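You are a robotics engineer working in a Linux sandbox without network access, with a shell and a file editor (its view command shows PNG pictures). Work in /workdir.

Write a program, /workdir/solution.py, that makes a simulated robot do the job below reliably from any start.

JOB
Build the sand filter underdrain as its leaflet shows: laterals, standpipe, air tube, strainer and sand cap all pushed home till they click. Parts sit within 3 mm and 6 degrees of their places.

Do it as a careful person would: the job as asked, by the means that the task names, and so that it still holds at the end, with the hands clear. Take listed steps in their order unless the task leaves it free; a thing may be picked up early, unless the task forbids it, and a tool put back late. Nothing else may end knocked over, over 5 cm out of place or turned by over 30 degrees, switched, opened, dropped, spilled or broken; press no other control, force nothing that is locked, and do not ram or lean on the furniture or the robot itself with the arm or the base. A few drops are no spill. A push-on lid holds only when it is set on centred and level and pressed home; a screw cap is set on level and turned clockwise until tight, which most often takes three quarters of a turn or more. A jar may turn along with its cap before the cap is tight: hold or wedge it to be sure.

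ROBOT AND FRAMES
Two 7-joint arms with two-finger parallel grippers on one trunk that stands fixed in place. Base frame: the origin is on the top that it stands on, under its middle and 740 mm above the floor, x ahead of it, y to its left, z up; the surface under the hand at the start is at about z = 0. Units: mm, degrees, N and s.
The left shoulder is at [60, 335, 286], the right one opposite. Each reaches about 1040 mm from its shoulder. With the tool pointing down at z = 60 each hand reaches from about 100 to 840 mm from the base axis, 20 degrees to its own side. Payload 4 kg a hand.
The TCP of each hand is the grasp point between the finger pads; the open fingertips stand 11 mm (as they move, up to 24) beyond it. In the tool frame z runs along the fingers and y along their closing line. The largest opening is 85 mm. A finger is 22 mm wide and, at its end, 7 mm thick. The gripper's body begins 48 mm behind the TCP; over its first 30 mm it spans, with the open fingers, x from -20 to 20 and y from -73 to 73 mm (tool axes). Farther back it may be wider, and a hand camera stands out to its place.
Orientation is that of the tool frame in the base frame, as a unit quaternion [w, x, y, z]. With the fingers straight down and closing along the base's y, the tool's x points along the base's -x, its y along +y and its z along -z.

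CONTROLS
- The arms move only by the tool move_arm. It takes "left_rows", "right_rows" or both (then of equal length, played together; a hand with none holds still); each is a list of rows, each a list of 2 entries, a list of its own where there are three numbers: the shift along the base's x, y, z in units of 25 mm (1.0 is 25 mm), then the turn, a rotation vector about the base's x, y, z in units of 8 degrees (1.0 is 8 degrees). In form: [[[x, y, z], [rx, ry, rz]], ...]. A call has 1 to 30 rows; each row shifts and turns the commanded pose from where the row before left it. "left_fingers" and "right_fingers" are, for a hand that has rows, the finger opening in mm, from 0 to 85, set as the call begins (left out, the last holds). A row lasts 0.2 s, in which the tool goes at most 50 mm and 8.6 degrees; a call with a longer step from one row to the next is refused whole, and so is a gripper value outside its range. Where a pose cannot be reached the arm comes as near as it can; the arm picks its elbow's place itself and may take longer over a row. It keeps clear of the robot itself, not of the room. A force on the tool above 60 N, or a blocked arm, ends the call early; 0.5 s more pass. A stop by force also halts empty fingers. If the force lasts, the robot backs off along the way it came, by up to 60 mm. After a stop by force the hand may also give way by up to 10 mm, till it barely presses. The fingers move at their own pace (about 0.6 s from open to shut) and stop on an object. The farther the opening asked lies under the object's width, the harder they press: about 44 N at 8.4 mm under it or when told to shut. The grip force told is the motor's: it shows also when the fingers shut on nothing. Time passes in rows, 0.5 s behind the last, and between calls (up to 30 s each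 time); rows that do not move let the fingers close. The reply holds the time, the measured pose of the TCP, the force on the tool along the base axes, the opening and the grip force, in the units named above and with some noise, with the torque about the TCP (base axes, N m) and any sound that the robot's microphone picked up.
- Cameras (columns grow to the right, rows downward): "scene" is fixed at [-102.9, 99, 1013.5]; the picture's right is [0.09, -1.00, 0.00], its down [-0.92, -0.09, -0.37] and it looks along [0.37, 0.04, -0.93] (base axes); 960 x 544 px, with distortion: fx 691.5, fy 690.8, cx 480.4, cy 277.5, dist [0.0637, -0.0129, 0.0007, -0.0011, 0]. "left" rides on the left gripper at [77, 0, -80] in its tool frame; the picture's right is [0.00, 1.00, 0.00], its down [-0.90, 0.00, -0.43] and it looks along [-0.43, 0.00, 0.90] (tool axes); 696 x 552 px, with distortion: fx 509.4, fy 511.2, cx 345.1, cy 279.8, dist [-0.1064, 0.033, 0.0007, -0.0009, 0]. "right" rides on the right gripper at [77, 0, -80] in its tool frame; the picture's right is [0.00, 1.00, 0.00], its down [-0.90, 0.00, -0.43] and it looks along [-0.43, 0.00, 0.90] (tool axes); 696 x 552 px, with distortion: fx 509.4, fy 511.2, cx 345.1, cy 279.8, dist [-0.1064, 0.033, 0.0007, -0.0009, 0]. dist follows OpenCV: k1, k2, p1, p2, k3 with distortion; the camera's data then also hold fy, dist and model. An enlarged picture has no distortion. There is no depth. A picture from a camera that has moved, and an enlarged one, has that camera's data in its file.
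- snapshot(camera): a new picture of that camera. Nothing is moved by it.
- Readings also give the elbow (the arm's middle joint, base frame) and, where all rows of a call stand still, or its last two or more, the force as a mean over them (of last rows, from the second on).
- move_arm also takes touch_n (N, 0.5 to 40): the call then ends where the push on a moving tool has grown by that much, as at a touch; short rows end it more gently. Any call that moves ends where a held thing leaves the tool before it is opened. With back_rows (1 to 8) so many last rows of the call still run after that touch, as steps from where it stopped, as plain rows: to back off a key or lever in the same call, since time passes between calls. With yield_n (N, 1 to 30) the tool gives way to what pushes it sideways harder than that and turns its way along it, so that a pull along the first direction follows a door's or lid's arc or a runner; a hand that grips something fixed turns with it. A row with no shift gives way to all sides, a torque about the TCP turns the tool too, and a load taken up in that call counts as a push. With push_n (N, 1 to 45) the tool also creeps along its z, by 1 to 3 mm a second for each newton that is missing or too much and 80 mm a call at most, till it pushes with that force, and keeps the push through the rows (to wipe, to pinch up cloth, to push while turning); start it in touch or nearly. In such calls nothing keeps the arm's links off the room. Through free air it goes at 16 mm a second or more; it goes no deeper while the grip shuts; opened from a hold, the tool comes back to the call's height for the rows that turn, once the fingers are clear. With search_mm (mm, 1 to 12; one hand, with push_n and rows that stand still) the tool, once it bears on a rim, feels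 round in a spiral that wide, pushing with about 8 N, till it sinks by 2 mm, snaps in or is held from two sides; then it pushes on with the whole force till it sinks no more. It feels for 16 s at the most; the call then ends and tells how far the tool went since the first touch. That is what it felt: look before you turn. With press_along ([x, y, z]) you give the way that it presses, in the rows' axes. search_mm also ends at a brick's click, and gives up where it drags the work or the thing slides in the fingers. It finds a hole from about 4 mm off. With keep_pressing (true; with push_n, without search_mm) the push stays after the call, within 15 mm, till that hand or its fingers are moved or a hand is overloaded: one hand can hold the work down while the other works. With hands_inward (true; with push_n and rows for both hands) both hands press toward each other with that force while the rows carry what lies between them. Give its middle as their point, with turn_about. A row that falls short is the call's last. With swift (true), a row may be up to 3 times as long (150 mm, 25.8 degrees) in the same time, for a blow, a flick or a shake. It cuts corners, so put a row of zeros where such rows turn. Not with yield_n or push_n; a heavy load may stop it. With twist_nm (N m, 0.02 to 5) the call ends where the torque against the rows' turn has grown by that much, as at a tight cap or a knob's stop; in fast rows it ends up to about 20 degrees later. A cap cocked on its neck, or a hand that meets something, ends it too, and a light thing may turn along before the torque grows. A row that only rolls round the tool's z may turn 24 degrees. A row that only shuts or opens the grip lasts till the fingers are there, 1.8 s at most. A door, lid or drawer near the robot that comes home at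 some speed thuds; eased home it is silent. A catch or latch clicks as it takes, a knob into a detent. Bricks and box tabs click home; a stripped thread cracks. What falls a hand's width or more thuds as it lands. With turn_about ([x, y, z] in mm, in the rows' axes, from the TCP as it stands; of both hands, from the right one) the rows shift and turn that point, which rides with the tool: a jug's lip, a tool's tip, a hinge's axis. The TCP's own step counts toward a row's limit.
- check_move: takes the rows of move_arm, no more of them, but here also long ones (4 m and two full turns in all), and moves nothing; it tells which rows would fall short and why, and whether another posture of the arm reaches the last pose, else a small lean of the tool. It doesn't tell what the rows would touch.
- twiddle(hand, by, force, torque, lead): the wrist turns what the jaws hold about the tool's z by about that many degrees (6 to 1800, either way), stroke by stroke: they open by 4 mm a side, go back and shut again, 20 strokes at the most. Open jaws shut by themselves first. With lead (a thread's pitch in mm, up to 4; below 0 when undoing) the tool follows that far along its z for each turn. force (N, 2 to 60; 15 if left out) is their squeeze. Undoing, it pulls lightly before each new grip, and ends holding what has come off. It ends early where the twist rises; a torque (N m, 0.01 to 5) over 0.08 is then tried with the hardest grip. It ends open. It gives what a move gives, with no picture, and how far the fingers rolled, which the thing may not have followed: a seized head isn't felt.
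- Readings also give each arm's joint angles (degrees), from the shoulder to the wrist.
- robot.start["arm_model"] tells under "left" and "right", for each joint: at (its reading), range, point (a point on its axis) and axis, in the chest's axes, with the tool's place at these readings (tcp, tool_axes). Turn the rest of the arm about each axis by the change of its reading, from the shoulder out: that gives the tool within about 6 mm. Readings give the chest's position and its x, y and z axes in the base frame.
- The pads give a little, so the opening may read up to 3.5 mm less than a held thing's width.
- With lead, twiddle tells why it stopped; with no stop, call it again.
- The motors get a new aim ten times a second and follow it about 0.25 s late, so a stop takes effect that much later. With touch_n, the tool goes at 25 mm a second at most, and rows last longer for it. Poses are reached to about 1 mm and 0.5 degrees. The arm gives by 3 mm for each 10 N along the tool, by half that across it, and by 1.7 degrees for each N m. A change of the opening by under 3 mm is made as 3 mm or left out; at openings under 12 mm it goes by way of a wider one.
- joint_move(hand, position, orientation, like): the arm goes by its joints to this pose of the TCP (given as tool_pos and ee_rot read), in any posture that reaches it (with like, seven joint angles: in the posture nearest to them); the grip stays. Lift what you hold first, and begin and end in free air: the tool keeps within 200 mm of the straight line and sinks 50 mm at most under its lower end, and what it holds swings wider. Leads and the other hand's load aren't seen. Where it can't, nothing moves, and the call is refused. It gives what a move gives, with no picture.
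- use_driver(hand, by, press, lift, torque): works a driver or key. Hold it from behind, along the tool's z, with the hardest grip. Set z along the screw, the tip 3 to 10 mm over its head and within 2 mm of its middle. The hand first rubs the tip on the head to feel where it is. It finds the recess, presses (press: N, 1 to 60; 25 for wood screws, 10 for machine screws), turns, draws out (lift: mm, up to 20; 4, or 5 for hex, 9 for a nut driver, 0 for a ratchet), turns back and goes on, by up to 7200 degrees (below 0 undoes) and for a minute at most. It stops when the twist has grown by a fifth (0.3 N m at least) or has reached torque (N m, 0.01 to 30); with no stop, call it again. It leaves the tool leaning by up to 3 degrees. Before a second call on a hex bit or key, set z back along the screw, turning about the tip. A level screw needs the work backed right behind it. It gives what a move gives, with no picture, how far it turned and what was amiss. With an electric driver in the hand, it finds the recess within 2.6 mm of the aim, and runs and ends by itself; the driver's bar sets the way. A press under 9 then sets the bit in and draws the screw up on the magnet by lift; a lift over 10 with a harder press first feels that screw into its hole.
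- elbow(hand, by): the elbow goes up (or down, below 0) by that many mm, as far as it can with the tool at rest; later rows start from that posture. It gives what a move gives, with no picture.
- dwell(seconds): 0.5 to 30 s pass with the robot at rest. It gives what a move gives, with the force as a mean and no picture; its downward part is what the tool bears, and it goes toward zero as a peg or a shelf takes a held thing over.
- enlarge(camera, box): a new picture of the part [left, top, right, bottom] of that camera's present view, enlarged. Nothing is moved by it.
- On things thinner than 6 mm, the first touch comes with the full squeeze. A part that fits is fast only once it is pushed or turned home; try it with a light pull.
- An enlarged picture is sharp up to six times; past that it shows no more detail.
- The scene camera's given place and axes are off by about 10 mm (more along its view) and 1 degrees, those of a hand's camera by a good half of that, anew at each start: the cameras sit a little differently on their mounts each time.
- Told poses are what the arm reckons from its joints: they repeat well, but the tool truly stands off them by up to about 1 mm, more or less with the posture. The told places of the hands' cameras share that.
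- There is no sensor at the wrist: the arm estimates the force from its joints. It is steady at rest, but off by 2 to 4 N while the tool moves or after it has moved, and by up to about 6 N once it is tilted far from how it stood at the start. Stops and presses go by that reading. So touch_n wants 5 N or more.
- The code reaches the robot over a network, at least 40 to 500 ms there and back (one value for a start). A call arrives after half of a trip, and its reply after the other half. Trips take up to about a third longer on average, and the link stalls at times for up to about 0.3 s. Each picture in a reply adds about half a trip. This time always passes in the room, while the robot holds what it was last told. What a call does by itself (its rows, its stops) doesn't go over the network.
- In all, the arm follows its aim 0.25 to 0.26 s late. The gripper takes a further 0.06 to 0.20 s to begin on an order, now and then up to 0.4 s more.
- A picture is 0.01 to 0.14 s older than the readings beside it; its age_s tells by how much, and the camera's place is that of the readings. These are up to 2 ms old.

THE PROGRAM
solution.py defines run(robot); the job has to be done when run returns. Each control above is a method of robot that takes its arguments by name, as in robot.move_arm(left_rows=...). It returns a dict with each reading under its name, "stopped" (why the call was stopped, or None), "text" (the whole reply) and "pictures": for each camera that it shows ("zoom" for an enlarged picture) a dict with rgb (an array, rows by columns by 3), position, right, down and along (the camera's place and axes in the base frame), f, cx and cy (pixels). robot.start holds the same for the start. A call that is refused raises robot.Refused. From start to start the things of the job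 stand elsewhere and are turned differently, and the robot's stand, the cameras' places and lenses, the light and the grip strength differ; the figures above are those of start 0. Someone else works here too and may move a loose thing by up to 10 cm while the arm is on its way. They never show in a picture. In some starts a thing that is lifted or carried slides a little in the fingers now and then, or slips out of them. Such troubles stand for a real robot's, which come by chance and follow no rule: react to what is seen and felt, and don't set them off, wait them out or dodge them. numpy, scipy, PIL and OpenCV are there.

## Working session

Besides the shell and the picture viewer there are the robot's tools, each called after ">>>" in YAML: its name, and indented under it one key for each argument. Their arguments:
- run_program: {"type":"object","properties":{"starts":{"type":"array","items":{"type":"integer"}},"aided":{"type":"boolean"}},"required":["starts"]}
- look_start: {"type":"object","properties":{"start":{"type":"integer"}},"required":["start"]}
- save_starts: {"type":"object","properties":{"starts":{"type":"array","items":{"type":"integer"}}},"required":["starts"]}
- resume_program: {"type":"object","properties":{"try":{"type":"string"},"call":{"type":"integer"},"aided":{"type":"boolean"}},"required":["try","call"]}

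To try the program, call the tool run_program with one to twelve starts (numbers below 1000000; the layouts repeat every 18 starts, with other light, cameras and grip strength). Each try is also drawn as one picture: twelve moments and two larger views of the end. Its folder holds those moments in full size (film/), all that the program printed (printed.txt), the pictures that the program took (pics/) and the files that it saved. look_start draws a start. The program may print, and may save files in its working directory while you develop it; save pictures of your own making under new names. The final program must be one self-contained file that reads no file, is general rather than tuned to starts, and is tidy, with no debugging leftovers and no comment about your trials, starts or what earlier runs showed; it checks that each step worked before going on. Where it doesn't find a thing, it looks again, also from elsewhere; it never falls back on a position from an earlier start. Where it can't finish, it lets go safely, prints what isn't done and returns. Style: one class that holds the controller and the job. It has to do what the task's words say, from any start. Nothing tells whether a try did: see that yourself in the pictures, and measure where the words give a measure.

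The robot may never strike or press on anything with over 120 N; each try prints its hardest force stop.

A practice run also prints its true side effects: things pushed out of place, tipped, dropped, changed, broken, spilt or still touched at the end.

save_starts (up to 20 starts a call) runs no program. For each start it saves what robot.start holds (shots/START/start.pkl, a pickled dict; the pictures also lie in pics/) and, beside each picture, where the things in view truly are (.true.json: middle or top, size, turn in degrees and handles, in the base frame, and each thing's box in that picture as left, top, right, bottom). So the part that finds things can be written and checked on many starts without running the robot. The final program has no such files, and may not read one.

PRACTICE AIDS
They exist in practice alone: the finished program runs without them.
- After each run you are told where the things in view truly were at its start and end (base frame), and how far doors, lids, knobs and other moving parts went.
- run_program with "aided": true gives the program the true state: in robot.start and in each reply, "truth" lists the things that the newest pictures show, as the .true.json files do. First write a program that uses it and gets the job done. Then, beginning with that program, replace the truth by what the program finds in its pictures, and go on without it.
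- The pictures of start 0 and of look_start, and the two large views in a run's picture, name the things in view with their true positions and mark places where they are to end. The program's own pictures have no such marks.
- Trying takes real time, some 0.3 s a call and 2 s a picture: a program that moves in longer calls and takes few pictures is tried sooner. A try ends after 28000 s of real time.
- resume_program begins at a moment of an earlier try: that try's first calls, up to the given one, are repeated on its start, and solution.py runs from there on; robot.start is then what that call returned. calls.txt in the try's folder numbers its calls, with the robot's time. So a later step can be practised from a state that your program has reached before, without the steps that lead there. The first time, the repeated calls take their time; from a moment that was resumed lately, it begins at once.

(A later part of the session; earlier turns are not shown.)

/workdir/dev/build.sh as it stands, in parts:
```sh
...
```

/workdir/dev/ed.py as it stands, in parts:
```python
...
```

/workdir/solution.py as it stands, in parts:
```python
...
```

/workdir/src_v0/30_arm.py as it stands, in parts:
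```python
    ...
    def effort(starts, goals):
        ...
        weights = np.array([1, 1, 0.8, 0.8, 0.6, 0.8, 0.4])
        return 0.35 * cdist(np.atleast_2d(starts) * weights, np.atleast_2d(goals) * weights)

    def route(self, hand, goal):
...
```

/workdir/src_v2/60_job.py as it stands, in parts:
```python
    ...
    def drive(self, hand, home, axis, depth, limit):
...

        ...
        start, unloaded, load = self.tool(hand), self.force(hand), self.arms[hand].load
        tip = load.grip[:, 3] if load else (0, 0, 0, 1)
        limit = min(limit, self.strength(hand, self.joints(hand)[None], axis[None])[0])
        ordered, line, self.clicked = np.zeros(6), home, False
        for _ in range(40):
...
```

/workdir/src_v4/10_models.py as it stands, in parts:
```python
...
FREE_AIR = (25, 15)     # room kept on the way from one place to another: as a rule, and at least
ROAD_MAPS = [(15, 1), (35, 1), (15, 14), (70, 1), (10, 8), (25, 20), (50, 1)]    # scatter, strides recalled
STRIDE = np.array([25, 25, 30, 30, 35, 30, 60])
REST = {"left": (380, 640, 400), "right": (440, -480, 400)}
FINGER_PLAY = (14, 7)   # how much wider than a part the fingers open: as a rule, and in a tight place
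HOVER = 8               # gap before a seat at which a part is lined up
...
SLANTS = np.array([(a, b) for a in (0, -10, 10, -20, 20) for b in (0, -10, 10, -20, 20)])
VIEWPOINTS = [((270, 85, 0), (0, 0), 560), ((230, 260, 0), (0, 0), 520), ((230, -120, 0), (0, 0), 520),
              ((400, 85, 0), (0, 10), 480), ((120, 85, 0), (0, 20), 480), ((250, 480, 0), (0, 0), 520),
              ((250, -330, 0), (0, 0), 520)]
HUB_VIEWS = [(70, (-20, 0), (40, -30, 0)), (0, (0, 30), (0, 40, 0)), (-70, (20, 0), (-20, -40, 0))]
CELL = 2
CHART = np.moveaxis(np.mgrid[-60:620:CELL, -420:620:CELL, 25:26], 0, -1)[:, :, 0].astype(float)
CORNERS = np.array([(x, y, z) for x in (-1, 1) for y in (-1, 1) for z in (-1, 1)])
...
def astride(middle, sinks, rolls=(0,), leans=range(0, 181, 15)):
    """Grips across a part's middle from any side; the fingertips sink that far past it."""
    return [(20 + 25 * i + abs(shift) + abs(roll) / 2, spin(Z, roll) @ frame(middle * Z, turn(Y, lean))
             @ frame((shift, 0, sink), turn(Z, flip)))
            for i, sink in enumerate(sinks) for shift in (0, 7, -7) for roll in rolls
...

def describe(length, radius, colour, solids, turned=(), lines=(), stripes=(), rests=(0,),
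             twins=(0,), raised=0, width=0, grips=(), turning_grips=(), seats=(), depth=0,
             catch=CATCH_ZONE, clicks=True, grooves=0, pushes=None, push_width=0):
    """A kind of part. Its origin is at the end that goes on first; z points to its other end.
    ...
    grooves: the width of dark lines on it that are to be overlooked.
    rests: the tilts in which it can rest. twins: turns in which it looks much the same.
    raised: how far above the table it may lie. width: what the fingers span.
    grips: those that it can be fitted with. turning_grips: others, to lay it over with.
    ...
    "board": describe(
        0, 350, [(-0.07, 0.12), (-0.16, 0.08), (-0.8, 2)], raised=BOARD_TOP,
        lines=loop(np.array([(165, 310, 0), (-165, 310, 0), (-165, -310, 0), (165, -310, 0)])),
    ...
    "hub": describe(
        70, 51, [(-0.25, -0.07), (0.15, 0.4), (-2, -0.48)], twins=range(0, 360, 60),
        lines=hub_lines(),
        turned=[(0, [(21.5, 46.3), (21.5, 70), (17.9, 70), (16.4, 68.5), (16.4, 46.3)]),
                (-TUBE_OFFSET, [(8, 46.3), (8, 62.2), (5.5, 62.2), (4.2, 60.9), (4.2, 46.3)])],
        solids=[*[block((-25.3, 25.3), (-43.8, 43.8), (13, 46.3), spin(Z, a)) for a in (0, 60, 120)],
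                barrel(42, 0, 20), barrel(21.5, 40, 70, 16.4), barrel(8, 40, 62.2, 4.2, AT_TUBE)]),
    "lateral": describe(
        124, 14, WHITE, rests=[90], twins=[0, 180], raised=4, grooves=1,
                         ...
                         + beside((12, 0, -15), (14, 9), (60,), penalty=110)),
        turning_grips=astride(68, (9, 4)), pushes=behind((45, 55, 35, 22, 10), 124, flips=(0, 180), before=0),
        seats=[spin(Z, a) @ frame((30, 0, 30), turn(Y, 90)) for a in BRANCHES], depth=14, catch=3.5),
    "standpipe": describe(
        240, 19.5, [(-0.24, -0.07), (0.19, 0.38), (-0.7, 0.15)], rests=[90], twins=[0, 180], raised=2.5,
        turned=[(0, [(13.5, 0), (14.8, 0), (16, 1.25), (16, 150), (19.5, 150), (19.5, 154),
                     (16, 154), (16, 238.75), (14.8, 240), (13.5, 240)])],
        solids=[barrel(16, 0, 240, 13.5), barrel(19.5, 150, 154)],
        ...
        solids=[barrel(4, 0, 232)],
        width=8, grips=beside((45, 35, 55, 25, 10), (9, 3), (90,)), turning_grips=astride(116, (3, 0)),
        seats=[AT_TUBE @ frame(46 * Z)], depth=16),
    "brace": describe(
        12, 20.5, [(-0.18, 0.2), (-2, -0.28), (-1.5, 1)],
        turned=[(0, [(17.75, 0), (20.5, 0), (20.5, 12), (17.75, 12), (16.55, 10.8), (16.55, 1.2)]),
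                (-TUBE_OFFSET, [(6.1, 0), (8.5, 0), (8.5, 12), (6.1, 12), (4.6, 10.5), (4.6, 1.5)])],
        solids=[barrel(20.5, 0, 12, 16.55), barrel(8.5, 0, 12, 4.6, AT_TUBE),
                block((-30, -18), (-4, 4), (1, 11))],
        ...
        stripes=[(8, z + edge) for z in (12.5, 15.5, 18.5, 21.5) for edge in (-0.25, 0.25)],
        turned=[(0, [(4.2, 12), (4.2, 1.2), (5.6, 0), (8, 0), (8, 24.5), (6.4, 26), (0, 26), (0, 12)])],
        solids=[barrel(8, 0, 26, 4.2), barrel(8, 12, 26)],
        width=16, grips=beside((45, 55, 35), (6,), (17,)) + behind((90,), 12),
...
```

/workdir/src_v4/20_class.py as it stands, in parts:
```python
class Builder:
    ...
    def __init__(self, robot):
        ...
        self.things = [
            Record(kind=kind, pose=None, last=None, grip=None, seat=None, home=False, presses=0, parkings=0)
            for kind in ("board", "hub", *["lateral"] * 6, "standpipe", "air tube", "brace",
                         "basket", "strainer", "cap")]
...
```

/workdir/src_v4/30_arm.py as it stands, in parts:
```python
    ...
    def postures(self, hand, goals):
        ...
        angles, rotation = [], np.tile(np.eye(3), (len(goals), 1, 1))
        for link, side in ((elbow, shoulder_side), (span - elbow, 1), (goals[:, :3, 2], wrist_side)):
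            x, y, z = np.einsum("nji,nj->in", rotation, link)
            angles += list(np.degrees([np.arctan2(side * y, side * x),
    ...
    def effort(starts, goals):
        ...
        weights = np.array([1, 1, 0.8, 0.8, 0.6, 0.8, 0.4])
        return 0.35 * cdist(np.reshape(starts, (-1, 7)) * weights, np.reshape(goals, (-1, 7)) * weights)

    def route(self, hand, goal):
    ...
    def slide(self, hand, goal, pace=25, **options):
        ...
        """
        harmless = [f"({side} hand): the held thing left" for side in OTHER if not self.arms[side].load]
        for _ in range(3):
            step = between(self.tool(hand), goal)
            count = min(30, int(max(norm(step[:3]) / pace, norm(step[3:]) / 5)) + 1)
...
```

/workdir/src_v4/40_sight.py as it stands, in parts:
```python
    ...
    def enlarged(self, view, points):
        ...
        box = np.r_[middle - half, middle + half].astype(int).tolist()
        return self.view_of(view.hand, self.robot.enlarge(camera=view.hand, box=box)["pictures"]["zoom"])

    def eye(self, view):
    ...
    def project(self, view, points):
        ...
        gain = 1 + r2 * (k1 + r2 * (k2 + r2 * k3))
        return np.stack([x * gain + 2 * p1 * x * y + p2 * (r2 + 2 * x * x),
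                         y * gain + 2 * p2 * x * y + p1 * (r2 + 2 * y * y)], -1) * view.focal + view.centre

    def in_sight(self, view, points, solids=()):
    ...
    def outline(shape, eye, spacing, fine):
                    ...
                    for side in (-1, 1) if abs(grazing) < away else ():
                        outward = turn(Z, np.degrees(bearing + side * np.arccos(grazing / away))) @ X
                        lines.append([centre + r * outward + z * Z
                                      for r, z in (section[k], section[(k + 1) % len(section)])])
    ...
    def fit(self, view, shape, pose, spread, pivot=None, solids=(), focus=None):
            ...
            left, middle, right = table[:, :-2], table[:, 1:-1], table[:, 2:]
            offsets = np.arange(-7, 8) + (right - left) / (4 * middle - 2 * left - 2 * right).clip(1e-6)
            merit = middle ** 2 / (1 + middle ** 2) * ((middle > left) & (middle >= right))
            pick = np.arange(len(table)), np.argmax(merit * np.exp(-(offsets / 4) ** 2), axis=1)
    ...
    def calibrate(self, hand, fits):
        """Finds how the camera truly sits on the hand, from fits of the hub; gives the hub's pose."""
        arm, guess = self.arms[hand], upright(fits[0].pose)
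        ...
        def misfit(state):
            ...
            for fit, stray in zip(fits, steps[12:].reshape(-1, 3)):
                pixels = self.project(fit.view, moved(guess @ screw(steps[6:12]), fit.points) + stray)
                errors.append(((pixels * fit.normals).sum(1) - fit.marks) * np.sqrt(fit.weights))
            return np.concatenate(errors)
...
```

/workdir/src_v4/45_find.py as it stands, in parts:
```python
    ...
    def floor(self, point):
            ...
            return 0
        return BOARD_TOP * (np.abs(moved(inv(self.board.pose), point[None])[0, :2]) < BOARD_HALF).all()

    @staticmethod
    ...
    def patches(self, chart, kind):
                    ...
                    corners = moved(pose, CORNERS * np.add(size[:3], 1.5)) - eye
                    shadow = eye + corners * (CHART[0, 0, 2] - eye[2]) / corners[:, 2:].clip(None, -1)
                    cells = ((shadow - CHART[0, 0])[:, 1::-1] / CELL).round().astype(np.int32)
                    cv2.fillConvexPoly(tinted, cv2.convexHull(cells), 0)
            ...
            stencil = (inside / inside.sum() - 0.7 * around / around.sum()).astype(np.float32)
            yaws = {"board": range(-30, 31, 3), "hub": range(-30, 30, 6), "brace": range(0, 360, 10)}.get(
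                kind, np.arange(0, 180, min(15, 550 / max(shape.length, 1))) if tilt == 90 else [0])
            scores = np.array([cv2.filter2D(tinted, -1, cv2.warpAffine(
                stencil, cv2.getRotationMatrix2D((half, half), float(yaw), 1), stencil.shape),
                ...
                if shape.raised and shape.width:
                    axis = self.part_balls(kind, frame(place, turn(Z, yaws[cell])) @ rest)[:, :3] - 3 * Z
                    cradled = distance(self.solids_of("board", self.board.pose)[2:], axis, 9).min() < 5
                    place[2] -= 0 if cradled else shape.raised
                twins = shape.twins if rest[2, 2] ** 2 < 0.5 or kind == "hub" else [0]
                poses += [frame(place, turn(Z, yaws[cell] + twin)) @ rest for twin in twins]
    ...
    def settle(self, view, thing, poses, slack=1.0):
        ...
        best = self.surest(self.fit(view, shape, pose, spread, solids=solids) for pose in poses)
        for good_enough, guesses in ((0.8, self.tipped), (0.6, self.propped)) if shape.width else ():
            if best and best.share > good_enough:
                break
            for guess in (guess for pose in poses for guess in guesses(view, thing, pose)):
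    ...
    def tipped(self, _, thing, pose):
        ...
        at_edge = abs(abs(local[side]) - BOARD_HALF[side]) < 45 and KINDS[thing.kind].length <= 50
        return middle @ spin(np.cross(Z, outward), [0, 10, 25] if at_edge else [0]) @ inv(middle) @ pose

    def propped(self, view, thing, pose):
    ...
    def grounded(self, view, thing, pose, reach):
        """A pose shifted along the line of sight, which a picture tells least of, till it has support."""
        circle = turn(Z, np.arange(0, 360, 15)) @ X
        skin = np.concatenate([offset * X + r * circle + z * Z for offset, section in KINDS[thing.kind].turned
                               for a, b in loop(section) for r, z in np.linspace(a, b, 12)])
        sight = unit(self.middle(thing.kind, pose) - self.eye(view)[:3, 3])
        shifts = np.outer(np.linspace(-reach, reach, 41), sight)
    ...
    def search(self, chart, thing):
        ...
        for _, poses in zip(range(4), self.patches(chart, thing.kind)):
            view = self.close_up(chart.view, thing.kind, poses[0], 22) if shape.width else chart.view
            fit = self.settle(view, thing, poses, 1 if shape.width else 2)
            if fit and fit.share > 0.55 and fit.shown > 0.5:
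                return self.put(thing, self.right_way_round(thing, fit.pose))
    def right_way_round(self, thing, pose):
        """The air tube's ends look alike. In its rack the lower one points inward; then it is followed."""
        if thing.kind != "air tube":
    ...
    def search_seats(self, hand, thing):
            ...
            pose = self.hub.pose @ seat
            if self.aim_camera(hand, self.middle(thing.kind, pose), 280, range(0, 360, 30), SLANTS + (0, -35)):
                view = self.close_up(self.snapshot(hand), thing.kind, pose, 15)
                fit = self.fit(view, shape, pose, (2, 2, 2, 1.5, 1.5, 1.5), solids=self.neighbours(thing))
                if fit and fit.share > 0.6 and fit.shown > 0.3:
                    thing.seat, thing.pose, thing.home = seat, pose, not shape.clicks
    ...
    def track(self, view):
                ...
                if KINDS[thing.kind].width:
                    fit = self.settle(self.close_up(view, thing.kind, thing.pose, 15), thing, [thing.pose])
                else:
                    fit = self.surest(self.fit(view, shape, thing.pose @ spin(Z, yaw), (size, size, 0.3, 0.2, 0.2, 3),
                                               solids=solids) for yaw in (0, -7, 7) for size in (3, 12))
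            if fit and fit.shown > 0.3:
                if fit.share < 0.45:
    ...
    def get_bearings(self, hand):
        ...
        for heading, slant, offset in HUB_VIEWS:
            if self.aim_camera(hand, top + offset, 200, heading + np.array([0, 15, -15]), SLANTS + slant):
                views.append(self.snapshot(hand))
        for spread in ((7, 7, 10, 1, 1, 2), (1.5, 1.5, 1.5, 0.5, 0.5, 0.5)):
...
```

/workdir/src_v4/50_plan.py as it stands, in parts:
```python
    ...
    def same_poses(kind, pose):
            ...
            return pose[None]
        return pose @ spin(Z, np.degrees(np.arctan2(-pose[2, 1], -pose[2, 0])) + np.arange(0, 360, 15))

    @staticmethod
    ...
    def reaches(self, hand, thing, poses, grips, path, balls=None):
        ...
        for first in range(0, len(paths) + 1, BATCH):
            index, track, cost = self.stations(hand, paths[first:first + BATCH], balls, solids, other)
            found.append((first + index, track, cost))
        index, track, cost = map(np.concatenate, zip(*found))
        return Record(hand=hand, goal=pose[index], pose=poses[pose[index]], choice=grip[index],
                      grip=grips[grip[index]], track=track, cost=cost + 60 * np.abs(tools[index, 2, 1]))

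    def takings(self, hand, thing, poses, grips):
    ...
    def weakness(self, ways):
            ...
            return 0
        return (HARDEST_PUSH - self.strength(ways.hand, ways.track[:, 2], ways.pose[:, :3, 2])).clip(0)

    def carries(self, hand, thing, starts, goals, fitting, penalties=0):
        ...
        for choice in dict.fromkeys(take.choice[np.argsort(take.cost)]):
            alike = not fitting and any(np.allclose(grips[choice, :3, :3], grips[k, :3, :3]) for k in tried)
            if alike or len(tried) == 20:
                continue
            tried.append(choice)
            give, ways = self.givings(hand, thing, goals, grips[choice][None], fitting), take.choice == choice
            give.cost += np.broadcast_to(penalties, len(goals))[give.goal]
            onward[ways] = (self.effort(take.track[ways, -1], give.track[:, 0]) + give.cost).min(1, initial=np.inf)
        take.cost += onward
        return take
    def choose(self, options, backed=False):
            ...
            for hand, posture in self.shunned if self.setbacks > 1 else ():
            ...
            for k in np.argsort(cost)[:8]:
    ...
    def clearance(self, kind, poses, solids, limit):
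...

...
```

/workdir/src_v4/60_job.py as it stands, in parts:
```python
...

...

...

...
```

```bash
cd /workdir/dev; cat > tidy1.py <<'EOF'
from ed import *
# models
sub(MO,'''ROAD_MAPS = [(15, 1), (35, 1), (15, 14), (70, 1), (10, 8), (25, 20), (50, 1)]    # scatter, strides recalled
''','''# Road maps to try: how widely their postures scatter, and how many past strides they include.
ROAD_MAPS = [(15, 1), (35, 1), (15, 14), (70, 1), (10, 8), (25, 20), (50, 1)]
''')
sub(MO,"# how much wider than a part the fingers open: as a rule, and in a tight place","# how much wider than a part the fingers open: as a rule, and at least")
sub(MO,'''VIEWPOINTS = [((270, 85, 0), (0, 0), 560), ((230, 260, 0), (0, 0), 520), ((230, -120, 0), (0, 0), 520),
              ((400, 85, 0), (0, 10), 480), ((120, 85, 0), (0, 20), 480), ((250, 480, 0), (0, 0), 520),
              ((250, -330, 0), (0, 0), 520)]
''','''# Views of the table as (target, slant, distance), and of the hub as (heading, slant, offset).
VIEWPOINTS = [((270, 85, 0), (0, 0), 560), ((230, 260, 0), (0, 0), 520),
              ((230, -120, 0), (0, 0), 520), ((400, 85, 0), (0, 10), 480),
              ((120, 85, 0), (0, 20), 480), ((250, 480, 0), (0, 0), 520),
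              ((250, -330, 0), (0, 0), 520)]
''')
sub(MO,'''CELL = 2
''','''CELL = 2                # grid of the chart, on which colours are searched for
''')
sub(MO,'''abs(roll) / 2, spin(Z, roll) @ frame(middle * Z, turn(Y, lean))
             @ frame((shift, 0, sink), turn(Z, flip)))''','''abs(roll) / 2, spin(Z, roll)
             @ frame(middle * Z, turn(Y, lean)) @ frame((shift, 0, sink), turn(Z, flip)))''')
sub(MO,'''        solids=[*[block((-25.3, 25.3), (-43.8, 43.8), (13, 46.3), spin(Z, a)) for a in (0, 60, 120)],
''','''        solids=[*[block((-25.3, 25.3), (-43.8, 43.8), (13, 46.3), spin(Z, a))
                  for a in (0, 60, 120)],
''')
sub(MO,'''        turning_grips=astride(68, (9, 4)), pushes=behind((45, 55, 35, 22, 10), 124, flips=(0, 180), before=0),
        seats=[spin(Z, a) @ frame((30, 0, 30), turn(Y, 90)) for a in BRANCHES], depth=14, catch=3.5),
''','''        turning_grips=astride(68, (9, 4)),
        pushes=behind((45, 55, 35, 22, 10), 124, flips=(0, 180), before=0),
        seats=[spin(Z, a) @ frame((30, 0, 30), turn(Y, 90)) for a in BRANCHES],
        depth=14, catch=3.5),
''')
sub(MO,'''(-0.7, 0.15)], rests=[90], twins=[0, 180], raised=2.5,
''','''(-0.7, 0.15)],
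        rests=[90], twins=[0, 180], raised=2.5,
''')
sub(MO,'''(9, 3), (90,)), turning_grips=astride(116, (3, 0)),''','''(9, 3), (90,)),
        turning_grips=astride(116, (3, 0)),''')
sub(MO,'''[(6.1, 0), (8.5, 0), (8.5, 12), (6.1, 12), (4.6, 10.5), (4.6, 1.5)])],''','''[(6.1, 0), (8.5, 0), (8.5, 12), (6.1, 12), (4.6, 10.5),
                                (4.6, 1.5)])],''')
sub(MO,'''(8, 24.5), (6.4, 26), (0, 26), (0, 12)])],''','''(8, 24.5), (6.4, 26), (0, 26),
                     (0, 12)])],''')
# class
sub(C,'''Record(kind=kind, pose=None, last=None, grip=None, seat=None, home=False, presses=0, parkings=0)''','''Record(kind=kind, pose=None, last=None, grip=None, seat=None, home=False,
                   presses=0, parkings=0)''')
# arm
sub(A,'''        for link, side in ((elbow, shoulder_side), (span - elbow, 1), (goals[:, :3, 2], wrist_side)):
''','''        links = (elbow, shoulder_side), (span - elbow, 1), (goals[:, :3, 2], wrist_side)
        for link, side in links:
''')
sub(A,'''        return 0.35 * cdist(np.reshape(starts, (-1, 7)) * weights, np.reshape(goals, (-1, 7)) * weights)
''','''        return 0.35 * cdist(np.atleast_2d(starts) * weights, np.atleast_2d(goals) * weights)
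''')
sub(A,'''        harmless = [f"({side} hand): the held thing left" for side in OTHER if not self.arms[side].load]
''','''        harmless = [f"({side} hand): the held thing left"
                    for side, arm in self.arms.items() if not arm.load]
''')
# sight
sub(S,'''        return self.view_of(view.hand, self.robot.enlarge(camera=view.hand, box=box)["pictures"]["zoom"])
''','''        reply = self.robot.enlarge(camera=view.hand, box=box)
        return self.view_of(view.hand, reply["pictures"]["zoom"])
''')
sub(S,'''        return np.stack([x * gain + 2 * p1 * x * y + p2 * (r2 + 2 * x * x),
                         y * gain + 2 * p2 * x * y + p1 * (r2 + 2 * y * y)], -1) * view.focal + view.centre
''','''        bent = np.stack([x * gain + 2 * p1 * x * y + p2 * (r2 + 2 * x * x),
                         y * gain + 2 * p2 * x * y + p1 * (r2 + 2 * y * y)], -1)
        return bent * view.focal + view.centre
''')
sub(S,'''                        outward = turn(Z, np.degrees(bearing + side * np.arccos(grazing / away))) @ X
''','''                        tangent = bearing + side * np.arccos(grazing / away)
                        outward = turn(Z, np.degrees(tangent)) @ X
''')
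sub(S,'''            offsets = np.arange(-7, 8) + (right - left) / (4 * middle - 2 * left - 2 * right).clip(1e-6)
''','''            curvature = (4 * middle - 2 * left - 2 * right).clip(1e-6)
            offsets = np.arange(-7, 8) + (right - left) / curvature
''')
sub(S,'''"""Finds how the camera truly sits on the hand, from fits of the hub; gives the hub's pose."""''','''"""Finds from fits of the hub how the camera truly sits on the hand; gives the hub's pose."""''')
sub(S,'''                pixels = self.project(fit.view, moved(guess @ screw(steps[6:12]), fit.points) + stray)
''','''                points = moved(guess @ screw(steps[6:12]), fit.points)
                pixels = self.project(fit.view, points + stray)
''')
sub(S,'''"""Finds from fits of the hub how the camera truly sits on the hand; gives the hub's pose."""''','''"""Finds from fits of the hub how the camera sits on the hand; gives the hub's pose."""''')
# find
sub(F,'''        return BOARD_TOP * (np.abs(moved(inv(self.board.pose), point[None])[0, :2]) < BOARD_HALF).all()
''','''        local = moved(inv(self.board.pose), point[None])[0, :2]
        return BOARD_TOP * (np.abs(local) < BOARD_HALF).all()
''')
sub(F,'''                    shadow = eye + corners * (CHART[0, 0, 2] - eye[2]) / corners[:, 2:].clip(None, -1)
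''','''                    drops = corners[:, 2:].clip(None, -1)
                    shadow = eye + corners * (CHART[0, 0, 2] - eye[2]) / drops
''')
sub(F,'''            yaws = {"board": range(-30, 31, 3), "hub": range(-30, 30, 6), "brace": range(0, 360, 10)}.get(
                kind, np.arange(0, 180, min(15, 550 / max(shape.length, 1))) if tilt == 90 else [0])
''','''            yaws = np.arange(0, 180, min(15, 550 / shape.length)) if tilt == 90 else shape.yaws
''')
sub(MO,'''rests=(0,),
             twins=(0,), raised=0, width=0, grips=(), turning_grips=(), seats=(), depth=0,
             catch=CATCH_ZONE, clicks=True, grooves=0, pushes=None, push_width=0):''','''rests=(0,),
             yaws=(0,), twins=(0,), raised=0, width=0, grips=(), turning_grips=(), seats=(),
             depth=0, catch=CATCH_ZONE, clicks=True, grooves=0, pushes=None, push_width=0):''')
sub(MO,'''    rests: the tilts in which it can rest. twins: turns in which it looks much the same.
''','''    rests: the tilts in which it can rest. yaws: the turns in which to look for it, standing.
    twins: the turns in which it looks much the same.
''')
sub(MO,'''(-0.8, 2)], raised=BOARD_TOP,''','''(-0.8, 2)], yaws=range(-30, 31, 3),
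        raised=BOARD_TOP,''')
sub(MO,'''(-2, -0.48)], twins=range(0, 360, 60),
        lines=hub_lines(),''','''(-2, -0.48)], yaws=range(-30, 30, 6),
        twins=range(0, 360, 60), lines=hub_lines(),''')
sub(MO,'''(-2, -0.28), (-1.5, 1)],''','''(-2, -0.28), (-1.5, 1)], yaws=range(0, 360, 10),''')
sub(F,'''                    axis = self.part_balls(kind, frame(place, turn(Z, yaws[cell])) @ rest)[:, :3] - 3 * Z
                    cradled = distance(self.solids_of("board", self.board.pose)[2:], axis, 9).min() < 5
''','''                    axis = self.part_balls(kind, frame(place, turn(Z, yaws[cell])) @ rest)[:, :3]
                    racks = self.solids_of("board", self.board.pose)[2:]
                    cradled = distance(racks, axis - 3 * Z, 9).min() < 5
''')
sub(F,'''        for good_enough, guesses in ((0.8, self.tipped), (0.6, self.propped)) if shape.width else ():
            if best and best.share > good_enough:
''','''        for good_enough, guesses in (0.8, self.tipped), (0.6, self.propped):
            if not shape.width or best and best.share > good_enough:
''')
sub(F,'''        return middle @ spin(np.cross(Z, outward), [0, 10, 25] if at_edge else [0]) @ inv(middle) @ pose
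''','''        tilts = spin(np.cross(Z, outward), [0, 10, 25] if at_edge else [0])
        return middle @ tilts @ inv(middle) @ pose
''')
sub(F,'''"""A pose shifted along the line of sight, which a picture tells least of, till it has support."""''','''"""A pose shifted along the line of sight, which is least sure, till it has support."""''')
sub(F,'''        skin = np.concatenate([offset * X + r * circle + z * Z for offset, section in KINDS[thing.kind].turned
''','''        skin = np.concatenate([offset * X + r * circle + z * Z
                               for offset, section in KINDS[thing.kind].turned
''')
sub(F,'''            view = self.close_up(chart.view, thing.kind, poses[0], 22) if shape.width else chart.view
            fit = self.settle(view, thing, poses, 1 if shape.width else 2)
''','''            if shape.width:
                fit = self.settle(self.close_up(chart.view, thing.kind, poses[0], 22), thing, poses)
            else:
                fit = self.settle(chart.view, thing, poses, 2)
''')
sub(F,'''"""The air tube's ends look alike. In its rack the lower one points inward; then it is followed."""''','''"""The air tube's ends look alike: in its rack the foot points inward, later as last seen."""''')
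sub(F,'''"""The air tube's ends look alike: in its rack the foot points inward, later as last seen."""''','''"""The air tube's ends look alike: its foot points inward at first, then as last seen."""''')
sub(F,'''            if self.aim_camera(hand, self.middle(thing.kind, pose), 280, range(0, 360, 30), SLANTS + (0, -35)):
                view = self.close_up(self.snapshot(hand), thing.kind, pose, 15)
                fit = self.fit(view, shape, pose, (2, 2, 2, 1.5, 1.5, 1.5), solids=self.neighbours(thing))
''','''            middle, solids = self.middle(thing.kind, pose), self.neighbours(thing)
            if self.aim_camera(hand, middle, 280, range(0, 360, 30), SLANTS + (0, -35)):
                view = self.close_up(self.snapshot(hand), thing.kind, pose, 15)
                fit = self.fit(view, shape, pose, (2, 2, 2, 1.5, 1.5, 1.5), solids=solids)
''')
sub(F,'''                    fit = self.settle(self.close_up(view, thing.kind, thing.pose, 15), thing, [thing.pose])
                else:
                    fit = self.surest(self.fit(view, shape, thing.pose @ spin(Z, yaw), (size, size, 0.3, 0.2, 0.2, 3),
                                               solids=solids) for yaw in (0, -7, 7) for size in (3, 12))
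''','''                    closer = self.close_up(view, thing.kind, thing.pose, 15)
                    fit = self.settle(closer, thing, [thing.pose])
                else:
                    fit = self.surest(
                        self.fit(view, shape, guess, (size, size, 0.3, 0.2, 0.2, 3), solids=solids)
                        for guess in thing.pose @ spin(Z, [0, -7, 7]) for size in (3, 12))
''')
sub(F,'''            if self.aim_camera(hand, top + offset, 200, heading + np.array([0, 15, -15]), SLANTS + slant):
''','''            headings = heading, heading + 15, heading - 15
            if self.aim_camera(hand, top + offset, 200, headings, SLANTS + slant):
''')
# plan
sub(P,'''        return pose @ spin(Z, np.degrees(np.arctan2(-pose[2, 1], -pose[2, 0])) + np.arange(0, 360, 15))
''','''        downward = np.degrees(np.arctan2(-pose[2, 1], -pose[2, 0]))
        return pose @ spin(Z, downward + np.arange(0, 360, 15))
''')
sub(P,'''            index, track, cost = self.stations(hand, paths[first:first + BATCH], balls, solids, other)
''','''            batch = paths[first:first + BATCH]
            index, track, cost = self.stations(hand, batch, balls, solids, other)
''')
sub(P,'''        return Record(hand=hand, goal=pose[index], pose=poses[pose[index]], choice=grip[index],
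                      grip=grips[grip[index]], track=track, cost=cost + 60 * np.abs(tools[index, 2, 1]))
''','''        cost += 60 * np.abs(tools[index, 2, 1])
        return Record(hand=hand, goal=pose[index], pose=poses[pose[index]], choice=grip[index],
                      grip=grips[grip[index]], track=track, cost=cost)
''')
sub(P,'''        return (HARDEST_PUSH - self.strength(ways.hand, ways.track[:, 2], ways.pose[:, :3, 2])).clip(0)
''','''        strength = self.strength(ways.hand, ways.track[:, 2], ways.pose[:, :3, 2])
        return (HARDEST_PUSH - strength).clip(0)
''')
sub(P,'''            alike = not fitting and any(np.allclose(grips[choice, :3, :3], grips[k, :3, :3]) for k in tried)
            if alike or len(tried) == 20:
''','''            alike = any(np.allclose(grips[choice, :3, :3], grips[k, :3, :3]) for k in tried)
            if alike and not fitting or len(tried) == 20:
''')
sub(P,'''            give, ways = self.givings(hand, thing, goals, grips[choice][None], fitting), take.choice == choice
            give.cost += np.broadcast_to(penalties, len(goals))[give.goal]
            onward[ways] = (self.effort(take.track[ways, -1], give.track[:, 0]) + give.cost).min(1, initial=np.inf)
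''','''            give = self.givings(hand, thing, goals, grips[choice][None], fitting)
            give.cost += np.broadcast_to(penalties, len(goals))[give.goal]
            effort = self.effort(take.track[take.choice == choice, -1], give.track[:, 0])
            onward[take.choice == choice] = (effort + give.cost).min(1, initial=np.inf)
''')
sub(P,'''                cost += 200 * (hand == ways.hand) * np.exp(-self.effort(posture, ways.track[:, 0])[0] / 20)
''','''                if hand == ways.hand:
                    cost += 200 * np.exp(-self.effort(posture, ways.track[:, 0])[0] / 20)
''')
sub(P,'''        return (distance(solids, moved(poses, balls[:, :3]), balls[:, 3] + limit) - balls[:, 3]).min(1)
''','''        centres, radii = moved(poses, balls[:, :3]), balls[:, 3]
        return (distance(solids, centres, radii + limit) - radii).min(1)
''')
sub(P,'''        loose = [solid for other in self.loose(thing) for solid in self.solids_of(other.kind, other.pose)]
''','''        loose = [solid for other in self.loose(thing)
                 for solid in self.solids_of(other.kind, other.pose)]
''')
sub(P,'''        obstacles = self.star() + self.room[1:] + self.neighbours(thing)[1:]    # all but table and board
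''','''        obstacles = self.star() + self.room[1:] + self.neighbours(thing)[1:]    # no table or board
''')
sub(P,'''            grid = (frame(spots[:, None], turn(Z, np.arange(0, 360, 30))) @ self.resting(thing.kind, tilt))
            gaps = self.clearance(thing.kind, grid.reshape(-1, 4, 4), obstacles, 45).reshape(len(spots), -1)
''','''            rest = self.resting(thing.kind, tilt)
            grid = frame(spots[:, None], turn(Z, np.arange(0, 360, 30))) @ rest
            gaps = self.clearance(thing.kind, grid.reshape(-1, 4, 4), obstacles, 45)
            gaps = gaps.reshape(len(spots), -1)
''')
# job
sub(J,'''        return thing.kind == "lateral" and distance(self.solids_of("hub", self.hub.pose), tip, 5)[0] < 3
''','''        gap = distance(self.solids_of("hub", self.hub.pose), tip, 5)[0]
        return thing.kind == "lateral" and gap < 3
''')
sub(J,'''        fits = [self.fit(view, shape, tool @ thing.grip @ frame(slide * Z), spread, pads, focus=focus)
                for slide, spread in guesses]
''','''        fits = [self.fit(view, shape, tool @ thing.grip @ frame(slid * Z), spread, pads, (), focus)
                for slid, spread in guesses]
''')
sub(J,'''            fit = self.fit(view, shape, self.hub.pose, np.multiply((1.5, 1.5, 1, 0.2, 0.2, 1), scale),
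                           solids=solids, focus=(220, 300) if high else None)
''','''            spread = np.multiply((1.5, 1.5, 1, 0.2, 0.2, 1), scale)
            fit = self.fit(view, shape, self.hub.pose, spread, solids=solids,
                           focus=(220, 300) if high else None)
''')
sub(J,'''"""Brings the held part onto its seat's axis, just short of it; gives the tool's pose at home."""''','''"""Lines the held part up just short of its seat; gives the tool's pose at home."""''')
sub(J,'''"""Goes along an axis to the tool's pose at home, in short steps, and pushes with up to limit.''','''"""Goes along an axis to the tool's pose at home, in short steps, pushing up to a limit.''')
sub(J,'''        tip, catch = (load.grip[:, 3], KINDS[load.kind].catch) if load else ((0, 0, 0, 1), CATCH_ZONE)
''','''        tip = load.grip[:, 3] if load else (0, 0, 0, 1)
        catch = KINDS[load.kind].catch if load else CATCH_ZONE
''')
sub(J,'''            if self.clicked or push > (limit if backed and short < catch else JAM) or short < -OVERRUN:
''','''            allowed = limit if backed and short < catch else JAM
            if self.clicked or push > allowed or short < -OVERRUN:
''')
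sub(J,'''            short, _ = self.drive(hand, home, axis, shape.depth, HARDEST_PUSH if shape.clicks else JAM)
''','''            limit = HARDEST_PUSH if shape.clicks else JAM
            short, _ = self.drive(hand, home, axis, shape.depth, limit)
''')
sub(J,'''        seat = min(self.free_seats(thing.kind), key=lambda s: norm((self.hub.pose @ s - way.pose)[:3, 3]))
''','''        seat = min(self.free_seats(thing.kind),
                   key=lambda seat: norm((self.hub.pose @ seat - way.pose)[:3, 3]))
''')
sub(J,'''        thing.seat, thing.pose, thing.home = seat, self.hub.pose @ seat, self.clicked or not shape.clicks
''','''        thing.seat, thing.pose = seat, self.hub.pose @ seat
        thing.home = self.clicked or not shape.clicks
''')
sub(J,'''            return self.clearance(other.kind, other.pose[None], self.solids_of(thing.kind, thing.pose), 99)[0]
''','''            solids = self.solids_of(thing.kind, thing.pose)
            return self.clearance(other.kind, other.pose[None], solids, 99)[0]
''')
sub(J,'''            way = self.choose([self.carries(hand, part, starts, goals, False, penalties) for hand in OTHER])
''','''            way = self.choose([self.carries(hand, part, starts, goals, False, penalties)
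                               for hand in OTHER])
''')
sub(J,'''            if self.gaps(hand, self.joints(hand)[None], self.carried_balls(hand), self.solids()).min() < 20:
''','''            gaps = self.gaps(hand, self.joints(hand)[None], self.carried_balls(hand), self.solids())
            if gaps.min() < 20:
''')
sub(J,'''"""Does a step, and after a setback gets ready for another; tells whether it went through."""''','''"""Does a step, or after a setback gets ready for another; tells whether it was done."""''')
EOF
python3 tidy1.py; bash build.sh; awk 'length>100{print FILENAME":"FNR": "length": "$0}' ../src/*.py; grep -n "effort(" ../src/*.py
```

```text
1722 dev/main.py
../src/30_arm.py:186:    def effort(starts, goals):
../src/30_arm.py:220:            lengths, checked = self.effort(nodes, nodes) + 4, set()
../src/30_arm.py:309:        cost = self.effort(self.joints(hand), postures)[0] + self.awkwardness(hand, postures)
../src/30_arm.py:330:        cost += self.effort(self.joints(hand), track[:, 0])[0] + 2 * slant[index]
../src/50_plan.py:90:            effort = self.effort(take.track[take.choice == choice, -1], give.track[:, 0])
../src/50_plan.py:103:            cost = ways.cost + 0.5 * self.effort(self.joints(ways.hand), ways.track[:, 0])[0]
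../src/50_plan.py:106:                    cost += 200 * np.exp(-self.effort(posture, ways.track[:, 0])[0] / 20)
../src/50_plan.py:130:        cost += self.effort(self.joints(hand), track[:, 0])[0] + 80 * np.abs(rotations[index, 2, 0])
```

```bash
cd /workdir/dev; nproc; export OMP_NUM_THREADS=1 OPENBLAS_NUM_THREADS=1; (for g in "0 1 2 3 4" "5 6 7 8 9" "10 11 12 13" "14 15 16 17"; do timeout 560 python3 p2.py 0 $g > "/tmp/dry_${g%% *}.txt" 2>&1 & done; wait); cat /tmp/dry_*.txt | cut -c1-330
```

```text
2
0 sim 748 cpu 93 brace:r50/23>P[-100 -170] strai:r45/-19>P[ 80 130] cap:r70/-3>P[-80 130] later:l45/100>90(65) later:l45/138>30(54) later:l45/132>270(54) later:l35/153>210(51) later:l35/164>330(48) later:l-0/234>150(46) stand:r35/92(50) air t:r35/161(40) brace:r50/103(52) baske:r90/60(99) strai:r90/51(99) cap:r90/55(99)
1 sim 800 cpu 121 brace:r90/30>P[  80 -170] baske:r50/-55>P[-100 -170] strai:r45/-10>P[ 80 130] cap:r70/-5>P[-80 130] later:l45/108>90(60) later:l55/201>210(55) later:l35/130>30(50) later:l45/159>270(56) later:l35/172>330(41) later:r-15/205>150(49)WEAK p:r55>150(50) stand:r35/104(52) air t:r35/155(42) brace:r50/115(55) baske:r50
2 sim 802 cpu 82 baske:r50/-5>P[  80 -130] later:l45/133>30(57) later:r-15/223>150(52)WEAK p:r10>150(47) later:l45/145>90(54) later:l45/151>270(54) later:l25/169>330(43) later:l35/149>210(51) stand:r35/97(50) air t:r35/186(37) brace:l90/37>P[-100 -170] brace:l50/90(54) baske:l50/61(60) strai:r35/170(48) cap:r70/71(88)
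3 sim 751 cpu 52 strai:r15/16>P[  80 -203] later:l45/109>90(60) later:l55/198>210(55) later:l35/130>30(50) later:l35/163>270(46) later:l35/172>330(41) later:r-15/205>150(49)WEAK p:r55>150(50) stand:r35/104(52) air t:r35/154(42) brace:l50/135(54) baske:r50/54(52) strai:l45/132(53) cap:l70/69(99)
4 sim 883 cpu 75 brace:r75/29>P[-100 -170] baske:r90/-30>P[  80 -190] strai:r-0/39>P[-93 130] cap:r45/43>P[ 80 130] later:l45/120>30(55) later:l45/151>90(58) later:l45/153>270(56) later:l35/167>330(44) later:l25/164>210(51) later:r-15/218>150(49)WEAK p:l45>150(57) stand:r35/94(54) air t:r35/172(39) brace:r50/102(54) baske:r50/61
10 sim 821 cpu 95 brace:r50/32>P[-80 130] baske:r50/-59>P[-100 -170] later:l45/100>90(65) later:l45/138>30(54) later:l45/132>270(54) later:l35/154>210(51) later:l35/150>330(48) later:l-0/234>150(46) stand:r35/92(50) air t:r35/159(40) brace:r50/89(56) baske:r50/54(53) strai:r-30/39>P[  13 -250] strai:l45/96(55) cap:r70/67(85)
11 sim 796 cpu 104 baske:r50/-40>P[  80 -190] cap:r70/5>P[-80 130] later:l45/108>90(60) later:l55/197>210(55) later:l35/130>30(50) later:l45/160>270(56) later:l35/172>330(41) later:r-15/205>150(49)WEAK p:r55>150(50) stand:r35/104(52) air t:r35/154(43) brace:r50/93(60) baske:l50/62(60) strai:l-0/31>P[ -11 -256] strai:l45/79(56) c
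12 sim 872 cpu 121 brace:r50/20>P[  80 -170] baske:r50/6>P[ 80 130] strai:r45/37>P[ -80 -190] later:l25/131>30(51) later:l55/179>270(56) later:l35/186>330(44) later:l25/178>210(51) later:r-15/207>90(59)WEAK p:l45>90(64) later:r-15/218>150(49)WEAK p:l45>150(57) stand:r35/94(54) air t:r35/172(39) brace:r50/101(54) baske:r90/50(99)
13 sim 880 cpu 86 baske:r90/-34>P[  80 -190] strai:r15/25>P[-93 130] later:l45/120>30(55) later:l45/151>90(58) later:l45/153>270(56) later:l35/167>330(44) later:l25/164>210(51) later:r-15/218>150(49)WEAK p:l45>150(57) stand:r35/94(54) air t:r35/172(39) brace:l75/49>P[-100 -150] brace:r50/97(54) baske:r50/62(51) strai:r45/103(51)
14 sim 898 cpu 107 brace:l90/35>P[-100 -170] strai:r45/8>P[ 80 130] cap:r70/-28>P[  80 -150] later:l45/119>30(55) later:l45/151>90(58) later:l45/152>270(55) later:l35/159>330(44) later:l25/164>210(51) later:r-15/218>150(49)WEAK p:l45>150(57) stand:r35/94(54) air t:r35/172(39) brace:r50/92(54) baske:r-15/43>P[ -78 -158] baske:l50
15 sim 760 cpu 62 brace:r75/49>P[-80 130] later:l45/108>90(60) later:l55/198>210(55) later:l35/130>30(50) later:l45/159>270(56) later:l35/172>330(41) later:r-15/205>150(49)WEAK p:r55>150(50) stand:r35/104(52) air t:l10/228(30) brace:r50/87(60) baske:l50/61(60) strai:l45/98(53) cap:l70/69(99)
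16 sim 970 cpu 135 brace:l50/21>P[ 100 -170] baske:l50/-0>P[ 80 130] cap:r70/11>P[-80 130] later:l25/130>30(51) later:l55/179>270(56) later:l35/186>330(44) later:l25/178>210(51) later:r-15/207>90(59)WEAK p:l45>90(64) later:r-15/218>150(49)WEAK p:l45>150(57) stand:r35/94(54) air t:r35/172(39) brace:l50/87(51) baske:r50/54(51) str
17 sim 754 cpu 56 brace:r60/46>P[-80 130] later:l45/108>90(60) later:l55/197>210(55) later:l35/130>30(50) later:l45/159>270(56) later:l35/172>330(41) later:r-15/205>150(49)WEAK p:r55>150(50) stand:r35/104(52) air t:r35/155(42) brace:r50/88(60) baske:l50/63(60) strai:l35/149(46) cap:l55/71(60)
5 sim 822 cpu 99 baske:r50/-31>P[  80 -190] strai:r-0/25>P[ 93 130] cap:l70/-17>P[ -80 -150] later:l25/145>30(53) later:r-15/223>150(52)WEAK p:r10>150(47) later:l45/145>90(54) later:l45/149>270(54) later:l35/159>330(44) later:l35/149>210(51) stand:r35/97(50) air t:r35/186(37) brace:l50/110(61) baske:r50/61(53) strai:r45/88(52) c
6 sim 869 cpu 82 brace:l50/14>P[-100 -170] later:l45/123>90(60) later:r-15/205>150(49)WEAK p:r55>150(50) later:l35/114>30(50) later:l35/143>210(51) later:l45/151>270(56) later:l35/163>330(41) stand:r35/94(52) air t:r35/154(42) brace:l50/98(54) baske:l-30/15>P[-125 -170] baske:r50/91(52) strai:l45/90(53) cap:r70/69(87)
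7 sim 891 cpu 123 baske:r50/-39>P[  80 -190] strai:r-15/47>P[147 -21] cap:r70/9>P[ 80 130] later:l45/120>30(55) later:l45/152>90(58) later:l45/153>270(56) later:l35/167>330(44) later:l25/164>210(51) later:r-15/218>150(49)WEAK p:l45>150(57) stand:r35/94(54) air t:r35/172(39) brace:l90/56>P[-100 -170] brace:l50/95(51) baske:r50/64
8 sim 848 cpu 78 brace:l50/36>P[  80 -170] strai:r45/32>P[ 80 130] cap:r70/11>P[-80 130] later:l45/119>30(55) later:l45/152>90(58) later:l45/155>270(55) later:l35/159>330(44) later:r-15/210>150(49)WEAK p:l45>150(57) later:l-0/230>210(91)WEAK p:l10>210(42) stand:r35/94(54) air t:r35/172(39) brace:r50/103(56) baske:r50/52(51) stra
9 sim 910 cpu 69 brace:l50/27>P[-100 -190] baske:l50/-29>P[  80 -190] strai:r30/46>P[-93 130] cap:r70/12>P[ 80 130] later:l45/119>30(55) later:l45/151>90(58) later:l45/153>270(56) later:l35/167>330(44) later:l25/164>210(51) later:r-15/218>150(49)WEAK p:l45>150(57) stand:r35/94(54) air t:r35/172(39) brace:l50/99(58) baske:r70/65(
```

```bash
cd /workdir; grep -c "" /tmp/dry_*.txt; grep -l -E "TROUBLE|Traceback|NOWAY" /tmp/dry_*.txt; cat src/[0-9]*.py > solution.py; python3 -c "import solution"; rm -rf __pycache__; cp solution.py dev/final_v5.py; cp -r src src_v5; wc -l solution.py
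cat > dev/judge.py <<'E'
"""paste-free check of a try from its saved true end state, if the folder has one"""
import sys,glob,os
for d in sorted(glob.glob(f'/workdir/runs/{sys.argv[1]}_start*'),key=lambda d:int(d.split('start')[-1])):
    print(d.split('/')[-1],open(d+'/printed.txt').read().strip().replace('\n',' | ')[:600])
E
ls runs/028_start207; head -5 runs/028_start207/calls.txt
```

```text
/tmp/dry_0.txt:5
/tmp/dry_10.txt:4
/tmp/dry_14.txt:4
/tmp/dry_5.txt:5
1722 solution.py
calls.txt
film
film.png
pics
printed.txt
solution.py
1 3.4 s joint_move
2 6.9 s joint_move
3 10.5 s joint_move
4 13.4 s joint_move
5 16.3 s joint_move
```

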